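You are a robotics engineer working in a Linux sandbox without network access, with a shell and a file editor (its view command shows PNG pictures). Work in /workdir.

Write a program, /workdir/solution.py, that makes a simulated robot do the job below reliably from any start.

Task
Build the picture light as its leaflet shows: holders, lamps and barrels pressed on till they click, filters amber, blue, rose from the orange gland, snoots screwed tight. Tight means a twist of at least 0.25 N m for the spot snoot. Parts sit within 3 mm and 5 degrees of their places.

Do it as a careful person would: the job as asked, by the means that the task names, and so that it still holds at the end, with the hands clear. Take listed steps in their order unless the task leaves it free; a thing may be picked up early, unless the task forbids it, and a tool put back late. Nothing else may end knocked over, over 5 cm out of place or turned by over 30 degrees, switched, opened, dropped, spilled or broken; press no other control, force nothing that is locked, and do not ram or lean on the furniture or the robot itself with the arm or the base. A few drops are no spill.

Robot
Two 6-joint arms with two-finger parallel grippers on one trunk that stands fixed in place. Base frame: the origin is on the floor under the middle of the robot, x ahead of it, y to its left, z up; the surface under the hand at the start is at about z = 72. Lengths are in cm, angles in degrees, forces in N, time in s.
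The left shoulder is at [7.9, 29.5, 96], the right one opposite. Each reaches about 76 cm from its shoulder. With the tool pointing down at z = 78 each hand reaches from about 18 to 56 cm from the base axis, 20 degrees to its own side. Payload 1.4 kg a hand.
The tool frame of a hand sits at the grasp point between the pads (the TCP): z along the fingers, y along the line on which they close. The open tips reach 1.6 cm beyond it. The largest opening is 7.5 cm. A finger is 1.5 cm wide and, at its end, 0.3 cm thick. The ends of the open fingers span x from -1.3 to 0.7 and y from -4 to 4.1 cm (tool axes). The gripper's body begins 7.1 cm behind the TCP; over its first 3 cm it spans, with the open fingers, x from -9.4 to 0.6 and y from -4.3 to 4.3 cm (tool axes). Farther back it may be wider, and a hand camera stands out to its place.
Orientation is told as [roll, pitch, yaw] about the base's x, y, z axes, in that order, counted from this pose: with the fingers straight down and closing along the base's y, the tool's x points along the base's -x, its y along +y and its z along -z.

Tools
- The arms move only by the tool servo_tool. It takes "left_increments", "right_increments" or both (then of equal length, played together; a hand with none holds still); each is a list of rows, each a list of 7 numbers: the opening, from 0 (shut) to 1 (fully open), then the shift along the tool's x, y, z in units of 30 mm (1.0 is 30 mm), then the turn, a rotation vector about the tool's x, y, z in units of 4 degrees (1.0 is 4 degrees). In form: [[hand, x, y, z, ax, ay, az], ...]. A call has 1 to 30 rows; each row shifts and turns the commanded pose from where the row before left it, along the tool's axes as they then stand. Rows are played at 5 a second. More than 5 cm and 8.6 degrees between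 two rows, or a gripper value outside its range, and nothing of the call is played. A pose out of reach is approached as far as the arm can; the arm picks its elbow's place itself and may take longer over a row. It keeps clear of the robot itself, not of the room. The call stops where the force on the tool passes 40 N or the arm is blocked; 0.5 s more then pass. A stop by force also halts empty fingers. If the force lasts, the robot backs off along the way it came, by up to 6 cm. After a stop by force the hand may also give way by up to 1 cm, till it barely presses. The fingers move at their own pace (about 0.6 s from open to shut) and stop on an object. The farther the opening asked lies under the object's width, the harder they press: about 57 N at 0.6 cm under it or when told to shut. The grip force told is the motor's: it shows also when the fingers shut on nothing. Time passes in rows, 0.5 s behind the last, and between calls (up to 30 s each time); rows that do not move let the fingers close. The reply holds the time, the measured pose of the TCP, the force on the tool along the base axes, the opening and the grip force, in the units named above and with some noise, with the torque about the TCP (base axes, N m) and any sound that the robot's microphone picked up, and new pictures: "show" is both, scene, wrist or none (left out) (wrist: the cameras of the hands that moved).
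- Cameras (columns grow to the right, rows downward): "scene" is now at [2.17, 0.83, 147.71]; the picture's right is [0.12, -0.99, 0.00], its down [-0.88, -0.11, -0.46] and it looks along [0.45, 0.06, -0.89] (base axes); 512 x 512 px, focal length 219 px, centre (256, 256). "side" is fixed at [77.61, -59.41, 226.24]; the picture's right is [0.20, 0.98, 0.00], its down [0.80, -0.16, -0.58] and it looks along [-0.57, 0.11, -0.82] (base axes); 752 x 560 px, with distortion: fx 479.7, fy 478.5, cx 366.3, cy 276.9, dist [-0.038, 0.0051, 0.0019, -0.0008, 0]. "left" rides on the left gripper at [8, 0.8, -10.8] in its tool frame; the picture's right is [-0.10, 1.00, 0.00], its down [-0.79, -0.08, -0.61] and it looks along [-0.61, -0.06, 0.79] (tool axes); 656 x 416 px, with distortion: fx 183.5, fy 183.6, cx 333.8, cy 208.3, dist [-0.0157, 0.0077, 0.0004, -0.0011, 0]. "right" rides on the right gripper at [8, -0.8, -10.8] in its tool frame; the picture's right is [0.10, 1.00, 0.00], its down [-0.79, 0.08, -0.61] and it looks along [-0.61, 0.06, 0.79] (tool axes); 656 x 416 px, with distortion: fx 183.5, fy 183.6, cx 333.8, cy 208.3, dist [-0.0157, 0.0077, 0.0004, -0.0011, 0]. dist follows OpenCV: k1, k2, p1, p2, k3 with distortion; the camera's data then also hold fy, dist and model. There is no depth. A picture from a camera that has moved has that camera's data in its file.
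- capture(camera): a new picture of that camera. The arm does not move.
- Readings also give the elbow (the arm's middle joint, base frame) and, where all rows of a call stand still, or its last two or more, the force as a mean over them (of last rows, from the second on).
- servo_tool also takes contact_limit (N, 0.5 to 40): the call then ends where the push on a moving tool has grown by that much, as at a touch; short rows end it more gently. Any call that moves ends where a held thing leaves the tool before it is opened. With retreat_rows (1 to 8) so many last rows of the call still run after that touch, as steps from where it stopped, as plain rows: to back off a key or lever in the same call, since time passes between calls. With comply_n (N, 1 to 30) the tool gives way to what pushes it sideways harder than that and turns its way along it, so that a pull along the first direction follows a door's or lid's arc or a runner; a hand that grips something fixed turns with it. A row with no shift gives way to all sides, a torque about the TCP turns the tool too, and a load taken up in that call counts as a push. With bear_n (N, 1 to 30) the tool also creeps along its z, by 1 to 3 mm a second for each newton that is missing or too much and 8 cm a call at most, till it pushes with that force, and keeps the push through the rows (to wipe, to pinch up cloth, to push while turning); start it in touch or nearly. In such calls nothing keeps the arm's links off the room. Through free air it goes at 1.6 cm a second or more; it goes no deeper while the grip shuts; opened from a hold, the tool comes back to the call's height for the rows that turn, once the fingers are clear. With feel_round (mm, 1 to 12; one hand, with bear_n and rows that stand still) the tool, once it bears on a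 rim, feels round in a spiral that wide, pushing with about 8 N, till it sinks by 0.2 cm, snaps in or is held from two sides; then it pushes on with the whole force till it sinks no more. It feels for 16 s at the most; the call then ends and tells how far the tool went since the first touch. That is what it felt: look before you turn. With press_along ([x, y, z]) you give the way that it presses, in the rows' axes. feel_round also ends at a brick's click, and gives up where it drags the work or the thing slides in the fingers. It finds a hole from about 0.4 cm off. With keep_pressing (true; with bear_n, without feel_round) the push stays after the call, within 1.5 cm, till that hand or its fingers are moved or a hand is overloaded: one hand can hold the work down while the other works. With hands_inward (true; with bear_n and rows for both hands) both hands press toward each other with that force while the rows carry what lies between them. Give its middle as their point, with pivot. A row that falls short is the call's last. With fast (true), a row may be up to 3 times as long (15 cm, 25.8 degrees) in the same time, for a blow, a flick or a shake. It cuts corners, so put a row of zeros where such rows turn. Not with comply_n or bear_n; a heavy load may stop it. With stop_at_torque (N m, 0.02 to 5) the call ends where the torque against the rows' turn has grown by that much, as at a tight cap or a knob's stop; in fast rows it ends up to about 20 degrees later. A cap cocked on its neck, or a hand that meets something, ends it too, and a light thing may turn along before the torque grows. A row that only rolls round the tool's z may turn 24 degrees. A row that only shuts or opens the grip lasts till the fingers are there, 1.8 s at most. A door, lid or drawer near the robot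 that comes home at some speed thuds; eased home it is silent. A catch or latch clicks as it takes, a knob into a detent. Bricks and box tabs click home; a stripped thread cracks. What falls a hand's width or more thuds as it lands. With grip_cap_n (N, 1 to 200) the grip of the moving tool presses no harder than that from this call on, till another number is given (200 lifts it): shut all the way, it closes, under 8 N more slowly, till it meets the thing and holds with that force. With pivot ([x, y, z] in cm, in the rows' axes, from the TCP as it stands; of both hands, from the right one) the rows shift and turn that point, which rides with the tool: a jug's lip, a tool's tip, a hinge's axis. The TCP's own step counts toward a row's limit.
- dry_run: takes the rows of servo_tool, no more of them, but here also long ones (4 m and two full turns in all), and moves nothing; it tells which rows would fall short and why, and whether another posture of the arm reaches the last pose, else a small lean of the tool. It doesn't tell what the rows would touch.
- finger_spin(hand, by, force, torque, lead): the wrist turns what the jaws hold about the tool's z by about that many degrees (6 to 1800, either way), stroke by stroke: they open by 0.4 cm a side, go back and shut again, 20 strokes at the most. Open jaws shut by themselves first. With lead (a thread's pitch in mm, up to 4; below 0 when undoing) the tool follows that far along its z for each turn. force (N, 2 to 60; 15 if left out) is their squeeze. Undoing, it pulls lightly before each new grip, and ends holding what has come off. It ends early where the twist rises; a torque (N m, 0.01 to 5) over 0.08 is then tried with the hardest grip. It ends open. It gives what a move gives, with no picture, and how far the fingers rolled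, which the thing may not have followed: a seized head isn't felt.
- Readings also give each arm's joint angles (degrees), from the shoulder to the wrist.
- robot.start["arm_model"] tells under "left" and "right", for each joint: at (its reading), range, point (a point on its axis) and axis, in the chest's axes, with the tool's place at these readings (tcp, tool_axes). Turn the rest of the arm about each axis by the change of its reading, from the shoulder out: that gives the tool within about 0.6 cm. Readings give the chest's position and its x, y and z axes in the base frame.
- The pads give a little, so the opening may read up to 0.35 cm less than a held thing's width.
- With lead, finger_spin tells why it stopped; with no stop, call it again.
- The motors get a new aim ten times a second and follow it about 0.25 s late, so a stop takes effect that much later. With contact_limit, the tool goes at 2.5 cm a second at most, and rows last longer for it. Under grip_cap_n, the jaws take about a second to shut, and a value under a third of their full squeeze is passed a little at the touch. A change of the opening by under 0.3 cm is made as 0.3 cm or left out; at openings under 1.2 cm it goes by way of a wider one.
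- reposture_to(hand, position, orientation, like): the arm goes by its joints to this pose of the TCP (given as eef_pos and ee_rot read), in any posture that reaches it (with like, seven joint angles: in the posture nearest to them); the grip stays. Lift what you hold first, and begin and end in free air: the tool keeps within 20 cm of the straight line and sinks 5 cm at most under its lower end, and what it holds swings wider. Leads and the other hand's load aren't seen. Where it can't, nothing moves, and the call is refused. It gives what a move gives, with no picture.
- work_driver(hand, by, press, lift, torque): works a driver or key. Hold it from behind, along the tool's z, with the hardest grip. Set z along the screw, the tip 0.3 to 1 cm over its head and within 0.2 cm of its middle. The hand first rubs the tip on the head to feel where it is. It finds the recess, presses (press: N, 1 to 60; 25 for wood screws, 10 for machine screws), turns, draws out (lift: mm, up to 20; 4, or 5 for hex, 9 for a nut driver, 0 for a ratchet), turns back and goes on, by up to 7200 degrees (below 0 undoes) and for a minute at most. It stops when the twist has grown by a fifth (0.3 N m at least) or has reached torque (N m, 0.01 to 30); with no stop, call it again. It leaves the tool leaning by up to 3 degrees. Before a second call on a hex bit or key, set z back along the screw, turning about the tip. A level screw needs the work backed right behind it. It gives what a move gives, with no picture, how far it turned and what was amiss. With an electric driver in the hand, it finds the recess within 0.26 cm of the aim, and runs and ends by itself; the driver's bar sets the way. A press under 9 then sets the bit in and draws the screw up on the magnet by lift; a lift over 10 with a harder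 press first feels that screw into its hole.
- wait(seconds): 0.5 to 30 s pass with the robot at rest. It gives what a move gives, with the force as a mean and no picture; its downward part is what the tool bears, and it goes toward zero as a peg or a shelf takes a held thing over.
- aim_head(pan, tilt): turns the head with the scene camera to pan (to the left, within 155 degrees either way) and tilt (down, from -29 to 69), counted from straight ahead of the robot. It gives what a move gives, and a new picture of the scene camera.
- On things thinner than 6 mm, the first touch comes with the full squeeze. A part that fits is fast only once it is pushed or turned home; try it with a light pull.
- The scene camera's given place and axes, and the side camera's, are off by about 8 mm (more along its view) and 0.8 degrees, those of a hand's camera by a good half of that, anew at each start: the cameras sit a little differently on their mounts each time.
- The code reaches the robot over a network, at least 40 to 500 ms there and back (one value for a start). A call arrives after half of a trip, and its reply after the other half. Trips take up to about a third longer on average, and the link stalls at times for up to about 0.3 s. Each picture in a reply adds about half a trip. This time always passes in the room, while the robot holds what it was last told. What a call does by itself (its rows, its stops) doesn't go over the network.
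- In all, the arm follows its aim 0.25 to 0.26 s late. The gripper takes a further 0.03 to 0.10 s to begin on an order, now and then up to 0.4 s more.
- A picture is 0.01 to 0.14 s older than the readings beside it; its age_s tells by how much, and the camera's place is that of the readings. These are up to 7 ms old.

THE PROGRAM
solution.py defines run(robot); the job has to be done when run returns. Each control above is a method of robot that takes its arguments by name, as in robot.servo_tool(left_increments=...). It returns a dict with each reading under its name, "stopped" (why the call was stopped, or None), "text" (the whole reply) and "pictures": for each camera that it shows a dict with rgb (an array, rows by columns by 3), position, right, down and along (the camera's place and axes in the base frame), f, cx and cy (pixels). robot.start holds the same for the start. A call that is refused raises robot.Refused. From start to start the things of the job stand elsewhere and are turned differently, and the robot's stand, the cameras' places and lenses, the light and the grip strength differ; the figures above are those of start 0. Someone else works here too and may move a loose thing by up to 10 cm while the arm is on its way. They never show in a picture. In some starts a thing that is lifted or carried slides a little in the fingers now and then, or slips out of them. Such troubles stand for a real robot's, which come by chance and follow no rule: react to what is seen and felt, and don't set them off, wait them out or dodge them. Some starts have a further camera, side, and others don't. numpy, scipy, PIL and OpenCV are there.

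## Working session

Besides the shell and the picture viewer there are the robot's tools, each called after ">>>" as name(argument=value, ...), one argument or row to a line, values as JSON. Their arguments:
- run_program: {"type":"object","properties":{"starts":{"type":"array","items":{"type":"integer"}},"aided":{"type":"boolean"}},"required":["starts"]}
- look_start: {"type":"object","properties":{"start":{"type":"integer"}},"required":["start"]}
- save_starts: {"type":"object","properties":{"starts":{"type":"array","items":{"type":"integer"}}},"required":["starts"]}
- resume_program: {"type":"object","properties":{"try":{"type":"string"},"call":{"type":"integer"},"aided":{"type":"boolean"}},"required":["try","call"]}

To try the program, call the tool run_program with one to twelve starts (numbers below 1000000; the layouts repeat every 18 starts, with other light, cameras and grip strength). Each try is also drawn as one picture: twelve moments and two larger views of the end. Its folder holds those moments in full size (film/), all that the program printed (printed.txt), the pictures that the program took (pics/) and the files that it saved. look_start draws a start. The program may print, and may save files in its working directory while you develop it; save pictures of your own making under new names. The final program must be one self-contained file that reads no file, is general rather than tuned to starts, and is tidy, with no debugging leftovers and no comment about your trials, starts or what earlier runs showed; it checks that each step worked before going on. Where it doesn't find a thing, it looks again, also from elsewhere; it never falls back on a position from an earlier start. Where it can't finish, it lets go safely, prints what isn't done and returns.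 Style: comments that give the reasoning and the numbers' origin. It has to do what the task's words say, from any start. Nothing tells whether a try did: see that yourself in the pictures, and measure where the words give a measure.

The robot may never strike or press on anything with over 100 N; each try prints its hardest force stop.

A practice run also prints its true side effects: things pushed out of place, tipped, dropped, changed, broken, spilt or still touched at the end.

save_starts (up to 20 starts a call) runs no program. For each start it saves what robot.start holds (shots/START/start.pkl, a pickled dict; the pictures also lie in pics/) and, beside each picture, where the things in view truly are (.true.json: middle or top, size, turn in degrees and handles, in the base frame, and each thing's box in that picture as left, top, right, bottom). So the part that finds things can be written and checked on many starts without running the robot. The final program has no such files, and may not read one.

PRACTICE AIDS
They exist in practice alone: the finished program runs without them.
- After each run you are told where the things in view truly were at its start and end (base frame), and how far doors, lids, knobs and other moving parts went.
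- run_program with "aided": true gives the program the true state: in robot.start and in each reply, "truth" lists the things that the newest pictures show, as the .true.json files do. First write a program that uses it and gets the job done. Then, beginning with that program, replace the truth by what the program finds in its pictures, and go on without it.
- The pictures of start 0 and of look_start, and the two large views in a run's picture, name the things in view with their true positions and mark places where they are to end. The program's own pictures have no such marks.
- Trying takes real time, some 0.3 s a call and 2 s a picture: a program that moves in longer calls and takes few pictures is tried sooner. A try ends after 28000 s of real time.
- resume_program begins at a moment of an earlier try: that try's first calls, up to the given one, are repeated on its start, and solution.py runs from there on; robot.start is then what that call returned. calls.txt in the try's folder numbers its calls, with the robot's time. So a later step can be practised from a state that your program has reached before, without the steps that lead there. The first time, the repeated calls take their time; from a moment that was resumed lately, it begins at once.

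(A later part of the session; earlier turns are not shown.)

```bash
cd /workdir/dev/src; cat 00_head* 10_kin* 20_solids* 25_shapes* 27_hand*
```

```text
"""Build the three-spot picture light with two soft arms and their hand cameras."""
from collections import namedtuple

import cv2
import numpy as np
from scipy.optimize import least_squares
from scipy.spatial import ConvexHull
from scipy.spatial.transform import Rotation


# ---------------------------------------------------------------------------
# Poses and arm kinematics (cm and degrees; a pose is a 4 x 4 matrix)
# ---------------------------------------------------------------------------

X, Y, Z = np.eye(3)
FINGERS_DOWN = np.diag([-1.0, 1.0, -1.0])


def turn(axis, degrees):
    """Rotation matrix (or a stack of them) about the axis numbered 0, 1 or 2."""
    angle = np.radians(degrees)
    i, j = (axis + 1) % 3, (axis + 2) % 3
    matrix = np.zeros(np.shape(angle) + (3, 3))
    matrix[..., axis, axis] = 1
    matrix[..., i, i] = matrix[..., j, j] = np.cos(angle)
    matrix[..., j, i] = np.sin(angle)
    matrix[..., i, j] = -np.sin(angle)
    return matrix


def from_vector(degrees):
    return Rotation.from_rotvec(np.radians(degrees)).as_matrix()


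def to_vector(matrix):
    return np.degrees(Rotation.from_matrix(matrix).as_rotvec())


def pose(place=(0, 0, 0), rotation=np.eye(3)):
    place, rotation = np.asarray(place, float), np.asarray(rotation, float)
    result = np.zeros(np.broadcast_shapes(place.shape[:-1], rotation.shape[:-2]) + (4, 4))
    result[..., :3, :3], result[..., :3, 3], result[..., 3, 3] = rotation, place, 1
    return result


def inverse(frame):
    back = np.swapaxes(frame[..., :3, :3], -1, -2)
    return pose(-(back @ frame[..., :3, 3:])[..., 0], back)


def apply(frame, points):
    return points @ np.swapaxes(frame[..., :3, :3], -1, -2) + frame[..., None, :3, 3]


def shifted(frame, shift):
    return pose(shift) @ frame


def nudged(frame, step):
    """The frame moved by step[:3] and turned about its own origin by step[3:]."""
    return pose(frame[:3, 3] + step[:3], from_vector(step[3:]) @ frame[:3, :3])


def between(first, last, share):
    rotation = from_vector(share * to_vector(last[:3, :3] @ first[:3, :3].T))
    return pose(first[:3, 3] + share * (last[:3, 3] - first[:3, 3]), rotation @ first[:3, :3])


def unit(vectors):
    return vectors / np.maximum(np.linalg.norm(vectors, axis=-1, keepdims=True), 1e-9)


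def wrapped(angle, period=360.0):
    return (angle + period / 2) % period - period / 2


def heading(vector):
    return np.degrees(np.arctan2(vector[..., 1], vector[..., 0]))


def angle_between(first, second):
    return np.degrees(np.arccos(np.clip(np.sum(unit(first) * unit(second), -1), -1, 1)))


# The links, read from robot.start["arm_model"] with the upper arm upright and the
# fingers down. Joints are counted alike on both arms: swing, shoulder, elbow, wrist
# pitch, wrist tilt, roll; the three pitch joints as the robot reads them.
LINKS = np.array([[0, 0, 0], [2, 0, 0], [0, 0, 26.4], [24.5, 0, 6], [0, 0, -7.4], [0, 0, 0]])
JOINT_AXES = (2, 1, 1, 1, 0, 2)
JOINT_ZERO = np.array([0, 0, 90, 90, 0, 0])
TOOL_IN_WRIST = np.array([-4.4, 0, -16.63])
# The joints' ranges less 5 degrees for the errors of the readings. The elbow stays 22
# degrees short of straight, where the robot's own solver begins to cut poses short.
JOINT_LOW = np.array([-100, -30, 36, -83, -70, -112])
JOINT_HIGH = np.array([100, 110, 168, 83, 70, 112])


def joint_frames(base, joints):
    """The frames of the six joints and of the tool; joints may be a stack."""
    frame, frames = base, []
    for k, (link, axis) in enumerate(zip(LINKS, JOINT_AXES)):
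        frame = frame @ pose(link, turn(axis, joints[..., k] - JOINT_ZERO[k]))
        frames.append(frame)
    return frames + [frame @ pose(TOOL_IN_WRIST, FINGERS_DOWN)]


def forward(base, joints):
    return joint_frames(base, np.asarray(joints, float))[-1]


def backward(base, tool):
    """Closed-form inverse kinematics, elbow up; out of reach, the elbow comes out straight."""
    tool = inverse(base) @ tool
    wrist_axes = tool[..., :3, :3] @ FINGERS_DOWN
    wrist = tool[..., :3, 3] - wrist_axes @ TOOL_IN_WRIST
    swing = heading(wrist)
    local = turn(2, -swing) @ wrist_axes
    pitch = np.arctan2(local[..., 0, 2], local[..., 2, 2])
    tilt = -np.arcsin(np.clip(local[..., 1, 2], -1, 1))
    roll = np.arctan2(local[..., 1, 0], local[..., 1, 1])
    out = np.hypot(wrist[..., 0], wrist[..., 1]) - LINKS[1, 0] - LINKS[4, 2] * np.sin(pitch)
    up = wrist[..., 2] - LINKS[4, 2] * np.cos(pitch)
    upper, fore = LINKS[2, 2], np.linalg.norm(LINKS[3])
    bend = np.arccos(np.clip((out**2 + up**2 - upper**2 - fore**2) / (2 * upper * fore), -1, 1))
    shoulder = np.arctan2(out, up) - np.arctan2(fore * np.sin(bend), upper + fore * np.cos(bend))
    elbow = bend + np.arctan2(LINKS[3, 2], LINKS[3, 0])
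    rest = np.degrees([shoulder, elbow, np.pi + pitch - shoulder - elbow, tilt, roll])
    return np.stack([swing, *rest], -1)


def joint_room(joints):
    """Degrees left to the nearest end of a joint's range (negative: out of reach)."""
    return np.minimum(joints - JOINT_LOW, JOINT_HIGH - joints).min(-1)


def jacobian(base, joints, point):
    """Shift of a point on the hand (cm) and turn of the hand (degrees) per joint degree."""
    frames = joint_frames(base, joints)
    axes = np.array([frame[:3, axis] for frame, axis in zip(frames, JOINT_AXES)])
    levers = point - np.array([frame[:3, 3] for frame in frames[:6]])
    return np.vstack([np.radians(np.cross(axes, levers)).T, axes.T])


# ---------------------------------------------------------------------------
# Solid models: they say what a camera should see and what a hand would hit
# ---------------------------------------------------------------------------

(UNKNOWN, HAND, WOOD, RACK, TABLE, BLACK, WHITE, GREY, METAL, HOLE, LED, GLAND,
 AMBER, BLUE, ROSE, LENS) = range(16)


class Solid:
    """A convex solid round the given corners, less any convex holes."""

    def __init__(self, corners, side, top=None, holes=()):
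        self.corners, self.holes = np.asarray(corners, float), list(holes)
        hull = ConvexHull(self.corners)
        _, first, face = np.unique(hull.equations.round(5) + 0.0, axis=0,
                                   return_index=True, return_inverse=True)
        self.normals, self.offsets = hull.equations[first, :3], hull.equations[first, 3]
        self.paints = np.where(self.normals[:, 2] > 0.999, side if top is None else top, side)
        self.side = side
        ends, faces = [], []
        for i, neighbours in enumerate(hull.neighbors):
            for j in neighbours[(neighbours > i) & (face[neighbours] != face[i])]:
                ends.append(np.intersect1d(hull.simplices[i], hull.simplices[j]))
                faces.append((face[i], face[j]))
        self.edge_ends, self.edge_faces = self.corners[np.array(ends)], np.array(faces)
        low, high = self.corners.min(0), self.corners.max(0)
        self.rims = [np.clip(hole.edge_ends[np.all(beyond, 1)], low, high) for hole in self.holes
                     for beyond in (hole.edge_ends[:, :, 2] > high[2], hole.edge_ends[:, :, 2] < low[2])]
        self.middle = (low + high) / 2
        self.radius = np.linalg.norm(self.corners - self.middle, axis=1).max()

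    def crossing(self, eye, rays):
        """Where rays from the eye enter and leave the solid, and the face they enter by."""
        slope = rays @ self.normals.T
        reach = -(self.normals @ eye + self.offsets) / np.where(np.abs(slope) < 1e-9, 1e-9, slope)
        entering = np.where(slope < -1e-9, reach, -np.inf)
        return entering.max(1), np.where(slope >= -1e-9, reach, np.inf).min(1), entering.argmax(1)

    def hit(self, eye, rays):
        near, far, face = self.crossing(eye, rays)
        paint = self.paints[face]
        for hole in self.holes:
            start, end, _ = hole.crossing(eye, rays)
            inside = (start <= near) & (near < end)
            near, paint = np.where(inside, end, near), np.where(inside, hole.side, paint)
        return np.where((near < far) & (near > 0), near, np.inf), paint

    def distance(self, points):
        """A lower bound of the distance from the solid (negative inside)."""
        return (points @ self.normals.T + self.offsets).max(-1)

    def edges(self, eye):
        """The ends of the edges that may show from the eye."""
        facing = (self.normals @ eye + self.offsets > 0)[self.edge_faces]
        paints = self.paints[self.edge_faces]
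        shown = (facing[:, 0] != facing[:, 1]) | (facing[:, 0] & (paints[:, 0] != paints[:, 1]))
        flat = np.abs(self.edge_ends[:, 0, 2] - self.edge_ends[:, 1, 2]) < 1e-6
        return np.concatenate([self.edge_ends[shown | (facing.any(1) & flat)], *self.rims])


def block(length, width, low, high, side, top=None, holes=(), at=(0, 0)):
    corners = [(at[0] + x * length / 2, at[1] + y * width / 2, z)
               for x in (-1, 1) for y in (-1, 1) for z in (low, high)]
    return Solid(corners, side, top, holes)


def drum(rings, side, top=None, holes=(), sides=24):
    """A solid of revolution through rings of (diameter, height)."""
    angles = np.arange(sides) * 2 * np.pi / sides
    # The polygon's sides and corners lie equally far inside and outside the circle.
    scale = 1 / (1 + np.cos(np.pi / sides))
    corners = [(diameter * scale * np.cos(a), diameter * scale * np.sin(a), z)
               for diameter, z in rings for a in angles]
    return Solid(corners, side, top, holes)


def cylinder(diameter, low, high, side, top=None, holes=()):
    return drum([(diameter, low), (diameter, high)], side, top, holes)


class Thing:
    """A kind of thing at a pose; a part's origin is the middle of its underside."""

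    def __init__(self, kind, frame, solids=None):
        self.kind, self.frame = kind, frame
        self.solids = SHAPES[kind] if solids is None else solids
        self.corners = np.concatenate([solid.corners for solid in self.solids])

    def at(self, frame):
        return Thing(self.kind, frame, self.solids)

    @property
    def middle(self):
        return (self.frame @ np.r_[(self.corners.min(0) + self.corners.max(0)) / 2, 1])[:3]

    def distance(self, points):
        local = (points - self.frame[:3, 3]) @ self.frame[:3, :3]
        return np.min([solid.distance(local) for solid in self.solids], 0)


def clearance(points, things, radii=0.0, enough=3.0):
    """The room that each set of points (or balls) has from the things, up to `enough`."""
    flat, radii = points.reshape(-1, 3), np.broadcast_to(radii, points.shape[:-1]).ravel()
    room = np.full(len(flat), float(enough))
    span = enough + radii.max(initial=0)
    low, high = flat.min(0, initial=np.inf) - span, flat.max(0, initial=-np.inf) + span
    for thing in things:
        corners = apply(thing.frame, thing.corners)
        if np.any(corners.min(0) > high) or np.any(corners.max(0) < low):
            continue
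        outside = np.maximum(corners.min(0) - flat, flat - corners.max(0)).max(1)
        near = np.flatnonzero(outside - radii < room)
        if len(near):
            distance = np.maximum(thing.distance(flat[near]), outside[near])
            room[near] = np.minimum(room[near], distance - radii[near])
    return room.reshape(points.shape[:-1]).min(-1)


def cast(eye, rays, things):
    """Distance, paint and number of the thing that each unit ray meets first."""
    depth = np.full(len(rays), np.inf)
    paint, owner = np.full(len(rays), UNKNOWN), np.full(len(rays), -1)
    for number, thing in enumerate(things):
        axes = thing.frame[:3, :3]
        own_eye, own_rays = (eye - thing.frame[:3, 3]) @ axes, rays @ axes
        for solid in thing.solids:
            towards = solid.middle - own_eye
            aimed = np.flatnonzero(towards @ towards - np.maximum(own_rays @ towards, 0)**2
                                   < solid.radius**2)
            if len(aimed):
                near, colour = solid.hit(own_eye, own_rays[aimed])
                closer = near < depth[aimed]
                chosen = aimed[closer]
                depth[chosen], paint[chosen], owner[chosen] = near[closer], colour[closer], number
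    return depth, paint, owner



# All sizes were measured by fitting these models to close pictures of the parts.
TABLE_TOP, BOARD_TOP, BAR_HEIGHT, PITCH = 72.0, 73.2, 2.6, 11.0


def rack(x, width, slot_length, slot_width):
    slots = [block(slot_length, slot_width, 0.05, 2, HOLE, at=(x, y - 0.38)) for y in (-9.42, 0, 9.42)]
    return block(width, 25.8, 0, 1.12, RACK, holes=slots, at=(x, -0.38))


def filter_shape(colour):
    return [cylinder(4.0, 0, 0.6, colour), cylinder(4.7, 0.6, 1.4, colour)]


SHAPES = {
    "board": [block(79.7, 31.75, -1.2, 0, WOOD), rack(34.5, 6.0, 4.15, 1.78), rack(-25.97, 3.92, 1.76, 1.13)],
    "bar": [block(33, 6.8, 0, BAR_HEIGHT, GREY, WHITE,
                  [block(4.08, 1.69, 1.4, 3, HOLE, at=(x, 0)) for x in (-PITCH, 0, PITCH)])],
    "holder": [block(4.0, 1.5, 0, 1.2, BLACK), block(5.2, 2.5, 1.2, 2.5, BLACK), cylinder(1.4, 2.5, 4, METAL),
               cylinder(5, 4, 5, BLACK), cylinder(4.05, 5, 5.95, WHITE, holes=[block(1.72, 1.0, 5, 7, HOLE)])],
    "lamp": [block(1.58, 1.0, 0.4, 1.0, WHITE), drum([(2.2, 1), (3.15, 2.2), (3.45, 3.2), (3.45, 3.49)], METAL),
             cylinder(3.05, 3.2, 3.5, WHITE), cylinder(0.85, 3.2, 3.51, LED)],
    "barrel": [cylinder(5, 0, 4.95, WHITE, holes=[cylinder(4.25, -1, 6, HOLE)])],
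    "amber": filter_shape(AMBER), "blue": filter_shape(BLUE), "rose": filter_shape(ROSE),
    "snoot": [drum([(5.73, 0), (5.73, 2), (4.7, 2.4)], BLACK,
                   holes=[cylinder(4.1, -1, 5, BLACK), cylinder(5.2, -1, 1.8, BLACK)]),
              cylinder(4.7, 2.4, 3.6, BLACK, holes=[cylinder(4.1, -1, 5, BLACK)])]}

FULL_OPENING = 7.5
FINGER = np.array([(0.7, 0, 1.6), (-0.9, 0, 1.6), (0.7, 0.35, 1.6), (-0.9, 0.35, 1.6),
                   (0.7, 0, -7), (0.7, 2.4, -6), (-8, 0, -7), (-8, 2.4, -7)])
HAND_BODY = [block(10, 9.6, -10.1, -7.1, HAND, at=(-4.4, 0)), block(6.4, 6.4, -20, -10, HAND, at=(-4.4, 0)),
             block(3, 3.6, -13.4, -9.8, HAND, at=(8.6, 0)), block(9, 2, -13.6, -11.6, HAND, at=(3, 0))]


def hand_solids(width):
    return [Solid((FINGER + [0, width / 2, 0]) * [1, side, 1], HAND) for side in (-1, 1)] + HAND_BODY


def outline(solids, spacing):
    """Points along the edges of the solids."""
    points = [np.linspace(first, last, int(np.linalg.norm(last - first) / spacing) + 2)
              for solid in solids for first, last in solid.edge_ends]
    points = np.concatenate(points)
    return points[np.sort(np.unique(np.round(points / (0.25 * spacing)), axis=0, return_index=True)[1])]


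FINGER_POINTS = outline([Solid(FINGER, HAND)], 1.5)
# Besides the edges, the body's face between the fingers, which a part could poke into.
BODY_POINTS = np.concatenate([outline(HAND_BODY, 3.0), [(x, y, -7.1) for x in (-6, -3) for y in (-1.6, 1.6)]])


def finger_points(width):
    finger = FINGER_POINTS + [0, width / 2, 0]
    return np.concatenate([finger, finger * [1, -1, 1]])


def hand_points(width):
    return np.concatenate([finger_points(width), BODY_POINTS])


# The upper arm, forearm and wrist, each in the frame of the joint that it follows.
LIMBS = {1: [block(8, 9, -4, 30, HAND)],
         2: [block(31, 8, -3, 10, HAND, at=(12.5, 0))],
         3: [block(8, 9, -11, 4, HAND)],
         4: [block(9, 7, -6, 4, HAND)]}
LIMB_BALLS = {2: np.array([[16, 0, 6], [20, 0, 6]]), 3: np.array([[0, 0, 0], [0, 0, -4]]), 4: np.zeros((1, 3))}
```

```bash
cd /workdir/dev/src; cat 30_view* 32_fit* 40_arm* 45_motion* 48_travel*
```

```text
# ---------------------------------------------------------------------------
# Pictures, and fitting a model's edges to them
# ---------------------------------------------------------------------------

# Usual colours of the paints. Only the direction of the change from one to another is
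# used, so the light does not matter. Paints that mirror or vary are left out.
COLOURS = np.full((16, 3), np.nan)
for _paint, _colour in {
        HAND: (45, 45, 48), WOOD: (165, 135, 88), RACK: (130, 82, 50), TABLE: (95, 103, 112),
        BLACK: (35, 35, 37), WHITE: (215, 215, 213), GREY: (160, 156, 150), HOLE: (85, 80, 72),
        LED: (200, 180, 80), GLAND: (190, 70, 25), AMBER: (225, 130, 35), BLUE: (40, 100, 190),
        ROSE: (230, 100, 160)}.items():
    COLOURS[_paint] = _colour


class View:
    """One picture of a hand camera, with the readings that tell where it was taken."""

    def __init__(self, arm, picture, state):
        self.arm, self.state, self.rgb = arm, state, picture["rgb"]
        self.focal = np.array([picture["f"], picture.get("fy", picture["f"])])
        self.centre = np.array([picture["cx"], picture["cy"]]) - 0.4  # told from the first pixel's corner
        self.lens = np.array(picture.get("dist", np.zeros(5)), float)
        self.size = np.array(self.rgb.shape[1::-1])
        self.place()

    def place(self, camera=None):
        self.camera = self.arm.true_pose(self.state) @ self.arm.mount if camera is None else camera
        self.tool = self.camera @ inverse(self.arm.mount)
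        self.hand = Thing("hand", self.tool, hand_solids(self.state.width))

    @property
    def eye(self):
        return self.camera[:3, 3]

    def bent(self, flat):
        k1, k2, p1, p2, k3 = self.lens
        x, y = flat[..., 0], flat[..., 1]
        r2 = np.minimum(x * x + y * y, 6.0)  # the picture's corners are at 4.7
        radial = 1 + r2 * (k1 + r2 * (k2 + r2 * k3))
        return np.stack([x * radial + 2 * p1 * x * y + p2 * (r2 + 2 * x * x),
                         y * radial + p1 * (r2 + 2 * y * y) + 2 * p2 * x * y], -1)

    def pixels(self, points, camera=None):
        camera = self.camera if camera is None else camera
        local = (points - camera[:3, 3]) @ camera[:3, :3]
        return self.bent(local[..., :2] / np.maximum(local[..., 2:], 1e-3)) * self.focal + self.centre

    def rays(self, pixels):
        wanted = (pixels - self.centre) / self.focal
        flat = wanted.copy()
        for _ in range(5):
            flat += 0.9 * (wanted - self.bent(flat))
        return unit(np.concatenate([flat, np.ones(flat.shape[:-1] + (1,))], -1)) @ self.camera[:3, :3].T

    def inside(self, pixels, border=0):
        return np.all((pixels >= border) & (pixels <= self.size - 1 - border), -1)

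    def sample(self, pixels):
        spots = pixels.reshape(len(pixels), -1, 2).astype(np.float32)
        values = cv2.remap(self.rgb.astype(np.float32), spots, None, cv2.INTER_CUBIC,
                           borderMode=cv2.BORDER_REPLICATE)
        return values.reshape(pixels.shape[:-1] + (3,))


class Edges:
    """The model edges of a thing that show in a view, and where the picture has them."""

    def __init__(self, view, thing, others, reach, spacing=3.0):
        self.view = view
        self.points, self.normals, self.change = self.expected(view, thing, others, spacing)
        self.shown = len(self.points)
        self.targets = np.zeros((0, 2))
        if self.shown:
            self.search(view.pixels(apply(thing.frame, self.points)), reach)

    @staticmethod
    def expected(view, thing, others, spacing):
        own_eye = (view.eye - thing.frame[:3, 3]) @ thing.frame[:3, :3]
        ends = np.concatenate([solid.edges(own_eye) for solid in thing.solids])
        along = ends[:, 1] - ends[:, 0]
        distance = np.linalg.norm(ends.mean(1) - own_eye, axis=1)
        counts = np.linalg.norm(along, axis=1) / distance * view.focal[0] / spacing
        counts = np.clip(np.round(counts), 1, 60).astype(int)
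        edge = np.repeat(np.arange(len(ends)), counts)
        share = (np.arange(len(edge)) - np.repeat(np.cumsum(counts) - counts, counts) + 0.5) / counts[edge]
        points = ends[edge, 0] + share[:, None] * along[edge]
        placed = apply(thing.frame, points)
        pixels = view.pixels(placed)
        tangent = view.pixels(apply(thing.frame, points + 0.02 * unit(along[edge]))) - pixels
        keep = view.inside(pixels, 4)
        points, placed, pixels = points[keep], placed[keep], pixels[keep]
        normals = unit(tangent[keep][:, ::-1] * [1, -1])
        # An edge counts if it is the nearest thing on its ray, with one paint on either
        # side of it for some pixels, so that no neighbouring edge draws it aside.
        steps = np.array([-1.8, -0.3, 0.3, 1.8])
        rays = view.rays((pixels + steps[:, None, None] * normals).reshape(-1, 2))
        depth, paint, owner = (a.reshape(4, -1) for a in cast(view.eye, rays, [thing, view.hand, *others]))
        nearest = np.minimum(depth[1], depth[2])
        keep = ((np.abs(nearest - np.linalg.norm(placed - view.eye, axis=1)) < 0.015 * nearest + 0.1)
                & (paint[1] != paint[2]) & (paint[0] == paint[1]) & (paint[2] == paint[3])
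                & ~(paint == HAND).any(0) & (owner[1:3] == 0).any(0))
        return points[keep], normals[keep], (COLOURS[paint[2]] - COLOURS[paint[1]])[keep]

    def search(self, pixels, reach):
        steps = np.arange(-reach - 1, reach + 1.1, 0.5)
        across = steps[:, None, None] * self.normals[:, None, None]
        sideways = np.array([-1, 0, 1])[:, None] * (self.normals[:, ::-1] * [1, -1])[:, None, None]
        profile = self.view.sample(pixels[:, None, None] + across + sideways).mean(2)
        slope = profile[:, 2:] - profile[:, :-2]
        known = np.isfinite(self.change[:, :1])
        strength = np.where(known, np.sum(slope * unit(np.nan_to_num(self.change))[:, None], -1),
                            np.linalg.norm(slope, axis=-1))
        left, middle, right = strength[:, :-2], strength[:, 1:-1], strength[:, 2:]
        peaks = np.where((middle >= left) & (middle > right), middle, 0)
        best = np.argmax(peaks * np.exp(-0.5 * (steps[2:-2] / reach)**2), 1)
        left, middle, right, peak = (a[np.arange(len(best)), best] for a in (left, middle, right, peaks))
        offset = steps[2:-2][best] + 0.25 * (right - left) / np.maximum(2 * middle - left - right, 1e-6)
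        found = peak > 9  # grey levels a pixel; the grain stays under this
        self.points, self.normals = self.points[found], self.normals[found]
        self.targets = pixels[found] + offset[found, None] * self.normals

    def misses(self, frame, camera=None):
        """How many pixels the edges of the thing at this pose lie off those found."""
        return np.sum((self.view.pixels(apply(frame, self.points), camera) - self.targets) * self.normals, -1)


def robust_step(misses, start, spread, scale, prior=None):
    """Improve the numbers in `start` so that misses(numbers), in pixels, gets small.

    Misses over `scale` count less and less. The numbers are drawn to `prior` (else to
    where they begin) within `spread`. Returns the numbers and their covariance.
    """
    numbers = np.array(start, float)
    prior = numbers.copy() if prior is None else prior
    now = misses(numbers)
    slopes = np.stack([misses(numbers + step) - now for step in 1e-3 * np.eye(len(numbers))], 1) / 1e-3
    step = np.zeros(len(numbers))
    for _ in range(6):
        # An edge point is good to 0.3 px, but neighbours err together: count it as 1 px.
        weights = 1 / (1 + ((now + slopes @ step) / scale)**2)**2
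        weights *= min(1.0, 1.0 / scale)**2
        covariance = np.linalg.inv((slopes.T * weights) @ slopes + np.diag(1 / spread**2))
        step = -covariance @ ((slopes.T * weights) @ now + (numbers - prior) / spread**2)
    return numbers + step, covariance



def fit_thing(views, thing, others, spread, reaches):
    """Move the thing, within the spread (cm and degrees, own axes), onto its edges in the views.

    Returns the share of its edges that fit, and the covariance of its pose.
    """
    centre = pose((thing.corners.min(0) + thing.corners.max(0)) / 2)
    first, step = thing.frame @ centre, np.zeros(6)

    def frame(numbers):
        return first @ nudged(pose(), numbers) @ inverse(centre)

    for reach in reaches:
        edges = [Edges(view, thing, others, reach, 2) for view in views]

        def misses(numbers):
            return np.concatenate([own.misses(frame(numbers)) for own in edges])

        step, covariance = robust_step(misses, step, np.array(spread), max(reach / 2.5, 0.7), np.zeros(6))
        thing.frame = frame(step)
    return np.sum(np.abs(misses(step)) < 1) / max(sum(own.shown for own in edges), 1), covariance


def fit_camera(view, things, others, reaches=(4, 3, 2, 1.5), spread=(0.2, 0.2, 0.2, 0.25, 0.25, 0.25)):
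    """Correct the view's camera by the edges of things that are known. Returns their shares that fit."""
    first, step = view.camera, np.zeros(6)
    for reach in reaches:
        edges = [Edges(view, thing, [o for o in [*things, *others] if o is not thing], reach, 4) for thing in things]

        def by_thing(numbers):
            return [own.misses(thing.frame, nudged(first, numbers)) for own, thing in zip(edges, things)]

        step, _ = robust_step(lambda numbers: np.concatenate(by_thing(numbers)), step, np.array(spread),
                              max(reach / 2.5, 0.7), np.zeros(6))
        view.place(nudged(first, step))
    return np.array([np.sum(np.abs(misses) < 1) / max(own.shown, 1) for misses, own in zip(by_thing(step), edges)])

# ---------------------------------------------------------------------------
# The arms: what the readings truly mean
# ---------------------------------------------------------------------------

# The true joints differ from the read ones by an offset, found anew at each start, and by
# two small terms that belong to the build (fitted to camera poses): a sag under the weight
# that a joint carries, in degrees per N m, and a share of the joint's lag behind its aim.
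SAG = np.array([0, 0.05, -0.08, 0.5, 1.4, 0])
PLAY = np.array([-0.35, -0.08, -0.05, -0.08, -0.15, -0.1])
LINK_WEIGHTS = np.array([14.7, 9.8, 4.4, 3.9, 7.8])  # N


def sag(base, joints):
    frames = joint_frames(base, joints)
    at = [frame[:3, 3] for frame in frames]
    middles = np.array([(at[1] + at[2]) / 2, (at[2] + at[3]) / 2, at[3], at[4], at[5] + 6.5 * frames[6][:3, 2]])
    torques = [np.cross(middles[max(k - 1, 0):] - at[k], -Z).T @ LINK_WEIGHTS[max(k - 1, 0):]
               @ frames[k][:3, axis] / 100 for k, axis in enumerate(JOINT_AXES)]
    return SAG * torques


def read_pose(reply, side):
    rotation = Rotation.from_euler("xyz", reply[side + "_ee_rot"], degrees=True).as_matrix()
    return pose(reply[side + "_eef_pos"], rotation @ FINGERS_DOWN)


class State:
    """An arm's readings at one moment."""

    def __init__(self, side, base, reply, aim):
        self.read = read_pose(reply, side)
        self.joints = backward(base, self.read)
        self.lag = np.zeros(6) if aim is None else backward(base, aim) - self.joints
        self.bend = sag(base, self.joints) + PLAY * np.clip(self.lag, -1, 1)
        self.width, self.grip = reply[side + "_width"], reply[side + "_grip_force"]
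        self.force = np.array(reply.get(side + "_mean force", reply[side + "_contact_force"]))
        self.torque = np.array(reply[side + "_torque"])


class ArmModel:
    """One arm's geometry with its errors: joint offsets, the camera's mounting, the stand."""

    # Usual size and spread of the errors (cm and degrees), fitted to pictures of the bar.
    USUAL = np.array([0] * 12 + [0, 0, -0.5, 0, -0.7, 0])
    SPREAD = np.array([1.5, 0.5, 1, 2, 2, 2.2] + [0.4] * 3 + [0.3] * 3 + [0.2, 0.25, 0.3, 0.25, 0.25, 0.01])

    def __init__(self, side, start):
        self.side = side
        swing_axis, shoulder = start["arm_model"][side]["point"][:2]
        self.given_base = pose(np.round(start["chest position"], 1) + [*swing_axis[:2], shoulder[2]])
        picture = start["pictures"][side]
        axes = Rotation.from_matrix(np.stack([picture[k] for k in ("right", "down", "along")], 1))
        self.given_mount = inverse(read_pose(start, side)) @ pose(picture["position"], axes.as_matrix())
        self.adopt(self.USUAL)

    def adopt(self, errors):
        self.errors = errors
        self.mount, self.base = nudged(self.given_mount, errors[6:12]), nudged(self.given_base, errors[12:])

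    def true_pose(self, state):
        return forward(self.base, state.joints + state.bend + self.errors[:6])

# How far a joint that has slid comes to rest short of its aim (degrees), and the motors'
# springs (N m a degree). Both were measured; the springs by pressing on the board.
FRICTION = np.array([0.33, 1.15, 1.0, 0.75, 0.6, 0.65])
SPRINGS = np.radians([80, 80, 80, 10, 10, 10])


class Trouble(Exception):
    """A step did not go as planned; the caller looks again and plans anew."""


class Arm(ArmModel):
    """An arm that is told true poses: it allows for the readings' errors and for friction."""

    def __init__(self, robot, side):
        super().__init__(side, robot.start)
        self.robot, self.aim, self.opening, self.other, self.held = robot, None, FULL_OPENING, None, None
        self.outward = 1 if side == "left" else -1
        self.read(robot.start)

    def read(self, reply):
        self.reply, self.state = reply, State(self.side, self.given_base, reply, self.aim)

    @property
    def joints(self):
        return self.state.joints + self.state.bend + self.errors[:6]

    @property
    def tool(self):
        return forward(self.base, self.joints)

    def call(self, control, **arguments):
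        reply = getattr(self.robot, control)(**arguments)
        self.read(reply)
        self.other.read(reply)
        return reply

    def forget_aim(self):
        """Where the commanded pose is not known, make it the read one."""
        self.aim = self.state.read
        self.call("reposture_to", hand=self.side, position=self.reply[self.side + "_eef_pos"],
                  orientation=self.reply[self.side + "_ee_rot"])

    def trust(self, view):
        """Shift the model so that it has the hand where this fitted view has it."""
        self.base = view.tool @ inverse(self.true_pose(view.state)) @ self.base

    def lead(self, joints, point, push, twist=0.0):
        """How far ahead to aim the joints to push down at a point (N) and twist about it (N m)."""
        slopes = jacobian(self.base, joints, point)
        return (-push * np.degrees(slopes[2]) / 100 + twist * slopes[5]) / SPRINGS

    def aims_along(self, path, stride, push=0.0):
        """The angles to command so that the true joints go through the path's corners."""
        corners = [self.joints, *path]
        steps = [corners[0]]
        for first, last in zip(corners, corners[1:]):
            tools = forward(self.base, np.linspace(first, last, 9))
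            length = np.linalg.norm(np.diff(tools[:, :3, 3], axis=0), axis=1).max()
            angle = np.linalg.norm(to_vector(tools[1:, :3, :3] @ inverse(tools[:-1])[:, :3, :3]), axis=1).max()
            count = int(np.ceil(8 * max(length / stride, angle / (2 * stride), 1e-3)))
            steps.extend(np.linspace(first, last, count + 1)[1:])
        aims, ahead, resting = [], np.zeros(6), steps[0]
        for step in steps[1:]:
            # A joint that is to move is aimed ahead by its friction; the others rest.
            moving = np.abs(step - resting) > 0.1
            ahead = np.where(moving, FRICTION * np.sign(step - resting), ahead)
            resting = np.where(moving, step, resting)
            lead = ahead + self.lead(step, forward(self.base, step)[:3, 3], push)
            aims.append(step - self.errors[:6] - sag(self.base, step) - PLAY * np.clip(lead, -1, 1) + lead)
        return np.array(aims)

    def row(self, first, last):
        step = inverse(first) @ last
        return np.r_[self.opening / FULL_OPENING, step[:3, 3] / 3, to_vector(step[:3, :3]) / 4].tolist()

    def allows(self, path):
        """Ask the robot whether it would go this way, or stop short of its own body."""
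        aims = self.aims_along(path, 4.0)
        chosen = np.unique(np.linspace(0, len(aims) - 1, 30).round().astype(int))
        poses = [self.aim, *forward(self.given_base, aims[chosen])]
        rows = [self.row(first, last) for first, last in zip(poses, poses[1:])]
        return "fall short" not in self.robot.dry_run(**{self.side + "_increments": rows})["text"]

    def send(self, aims, rest, **options):
        """Command these angles one after the other, then rest some rows for the arm to settle."""
        poses = [self.aim]
        for aim in forward(self.given_base, np.reshape(aims, (-1, 6))):
            first, step = poses[-1], inverse(poses[-1]) @ aim
            # A row may be 5 cm and 8.6 degrees long.
            count = int(max(np.linalg.norm(step[:3, 3]) / 4.8, np.linalg.norm(to_vector(step[:3, :3])) / 8.4)) + 1
            poses += [between(first, aim, (k + 1) / count) for k in range(count)]
        poses += poses[-1:] * rest
        for first in range(0, len(poses) - 1, 30):
            batch = poses[first:first + 31]
            self.aim = batch[-1]
            rows = [self.row(before, after) for before, after in zip(batch, batch[1:])]
            reply = self.call("servo_tool", **{self.side + "_increments": rows}, **options)
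            if reply["stopped"] or "out of reach" in reply["text"]:
                # Either leaves the commanded poses of both arms elsewhere than they were sent.
                self.forget_aim()
                self.other.forget_aim()
                raise Trouble(reply["stopped"] or "a pose was out of reach")
        return reply

    def follow(self, path, stride=4.0, rest=3, push=0.0, **options):
        """Go through these true joint angles, `stride` cm a row."""
        return self.send(self.aims_along(path, stride, push), rest, **options)

    def line_to(self, *goals):
        """The joints along straight lines from the tool through the goals."""
        tools = [self.tool]
        for goal in goals:
            first, count = tools[-1], int(np.linalg.norm(goal[:3, 3] - tools[-1][:3, 3]) / 1.5) + 1
            tools += [between(first, goal, (k + 1) / count) for k in range(count)]
        path = backward(self.base, np.array(tools[1:]))
        if joint_room(path).min() < -4:
            raise Trouble("a straight way leaves the arm's reach")
        return list(path)

    def grip(self, opening, force=200):
        self.opening = min(opening, FULL_OPENING)
        return self.send([], 4, grip_cap_n=force)

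    def view(self):
        return View(self, self.robot.capture(camera=self.side)["pictures"][self.side], self.state)


def leaning(arm, place, lean, yaw):
    """The tool at a place, turned by yaw and leaning away from the arm's base."""
    out = turn(2, heading(place - arm.base[:3, 3]))
    return pose(place, out @ turn(1, -lean) @ out.T @ turn(2, yaw) @ FINGERS_DOWN)

def surroundings(board):
    """What stands round the board, as generous blocks in the board's frame."""
    leaflets = Solid([(x, y, z) for x in (-46, 46) for y, z in ((17.5, -1.2), (33.7, 25.8), (45, 25.8), (45, -1.2))], UNKNOWN)
    return [Thing("leaflets", board.frame, [leaflets]),
            Thing("bench", board.frame, [block(40, 120, -8, 32, UNKNOWN, at=(-69, 0))]),
            Thing("boxes", board.frame, [block(20, 17, -1.2, 7, UNKNOWN, at=(58, 10.5))])]


CHEST = Thing("chest", pose(), [block(30, 80, 84, 94, HAND, at=(-2, 0))])
# The robot will not take a hand nearer to its trunk than this block lets these balls
# (centre in the tool frame, radius) come; both were fitted to what dry_run answers.
TRUNK = Thing("trunk", pose(), [block(25.4, 81, 0, 85.1, HAND)])
HAND_BALLS = np.array([[-2.4, 2.1, -4.7, 8.3], [-2.4, -2.1, -4.7, 8.3], [-6.2, 0, -16.5, 6.2], [11.6, 0, -12.9, 2.2]])


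def trunk_room(arm, joints):
    centres = apply(forward(arm.given_base, joints - arm.errors[:6]), HAND_BALLS[:, :3])
    beyond = np.abs(centres) - TRUNK.corners.max(0)
    return (np.linalg.norm(np.maximum(beyond, 0), axis=-1) - HAND_BALLS[:, 3]).min(-1)


def limbs(arm):
    frames = joint_frames(arm.base, arm.joints)
    return [Thing("hand", frames[6], hand_solids(arm.state.width)),
            *(Thing("arm", frames[k], solids) for k, solids in LIMBS.items())]


def arm_room(arm, joints, width, things, carried=np.zeros((0, 3)), enough=3.0):
    """The room that the arm has at these joints, with carried points given in the tool frame."""
    frames = joint_frames(arm.base, joints)
    points = apply(frames[6], np.concatenate([hand_points(width), carried]))
    balls = np.concatenate([apply(frames[k], centres) for k, centres in LIMB_BALLS.items()], -2)
    radii = np.r_[np.zeros(points.shape[-2]), np.full(balls.shape[-2], 4.5)]
    return clearance(np.concatenate([points, balls], -2), things, radii, enough)


def route(arm, goal, things, carried=np.zeros((0, 3))):
    """Corners of a short way to the goal joints that keeps clear of the things."""
    start, width = arm.joints, max(arm.state.width, arm.opening)
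    ends = arm_room(arm, np.array([start, goal]), width, things, carried)

    def clear(corners):
        steps = np.concatenate([np.linspace(first, last, int(np.abs(last - first).max() / 2.5) + 2)
                                for first, last in zip(corners, corners[1:])])
        # The way needs 2.5 cm of room; next to an end that has less, it may have less too.
        places = forward(arm.base, steps)[:, :3, 3]
        needed = np.minimum(2.5, np.minimum(
            ends[0] - 0.2 + 0.3 * np.linalg.norm(places - places[0], axis=1),
            ends[1] - 0.2 + 0.3 * np.linalg.norm(places - places[-1], axis=1)))
        return (trunk_room(arm, steps).min() >= min(trunk_room(arm, steps[[0, -1]]).min() - 0.3, 1)
                and np.all(arm_room(arm, steps, width, things, carried) >= needed) and arm.allows(corners[1:]))

    def tucked(joints, share):
        return joints + share * (np.array([joints[0], 0, 100, 55, 0, joints[5]]) - joints)

    def raised(joints, degrees):
        return joints + degrees * np.array([0, -1, 0.3, 0.5, 0, 0])

    def detours(joints):
        corners = [joints, *(tucked(joints, share) for share in (0.3, 0.6, 1)),
                   *(raised(joints, degrees) for degrees in (8, 16, 28))]
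        corners += [backward(arm.base, shifted(forward(arm.base, joints), [0, 0, up])) for up in (5, 10)]
        return [corner for corner in corners if joint_room(corner) >= min(joint_room(joints), 0)]

    ways = [[start, first, last, goal] for first in detours(start) for last in detours(goal)]
    ways.sort(key=lambda way: np.abs(np.diff(way, axis=0) * [1, 1, 1, 0.6, 0.6, 0.5]).max(1).sum())
    for way in ways:
        way = [start, *(corner for before, corner in zip(way, way[1:]) if corner is not before)]
        if clear(way):
            return way[1:]
    raise Trouble("no clear way leads there")


def viewpoints(arm, target, distance, lean, yaw):
    """Joints that show the target in the clear part of the picture, nearest to the wish first."""
    leans, yaws, extra = (grid.ravel() for grid in np.meshgrid(
        np.arange(-20, 61, 10), np.arange(-130, 131, 10), [0, 4, 9]))
    axes = turn(2, yaws) @ turn(1, -leans) @ FINGERS_DOWN
    # 16 degrees off the fingers' direction, the target shows 45 rows above their tips.
    sight = arm.given_mount[:3, 3] + np.outer(distance + extra, turn(1, -16) @ Z)
    joints = backward(arm.base, pose(target - (axes @ sight[..., None])[..., 0], axes))
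    cost = np.abs(leans - lean) + 0.5 * np.abs(yaws - yaw) + 4 * extra
    order = np.argsort(cost, kind="stable")
    return joints[order[joint_room(joints[order]) > 3]]
```

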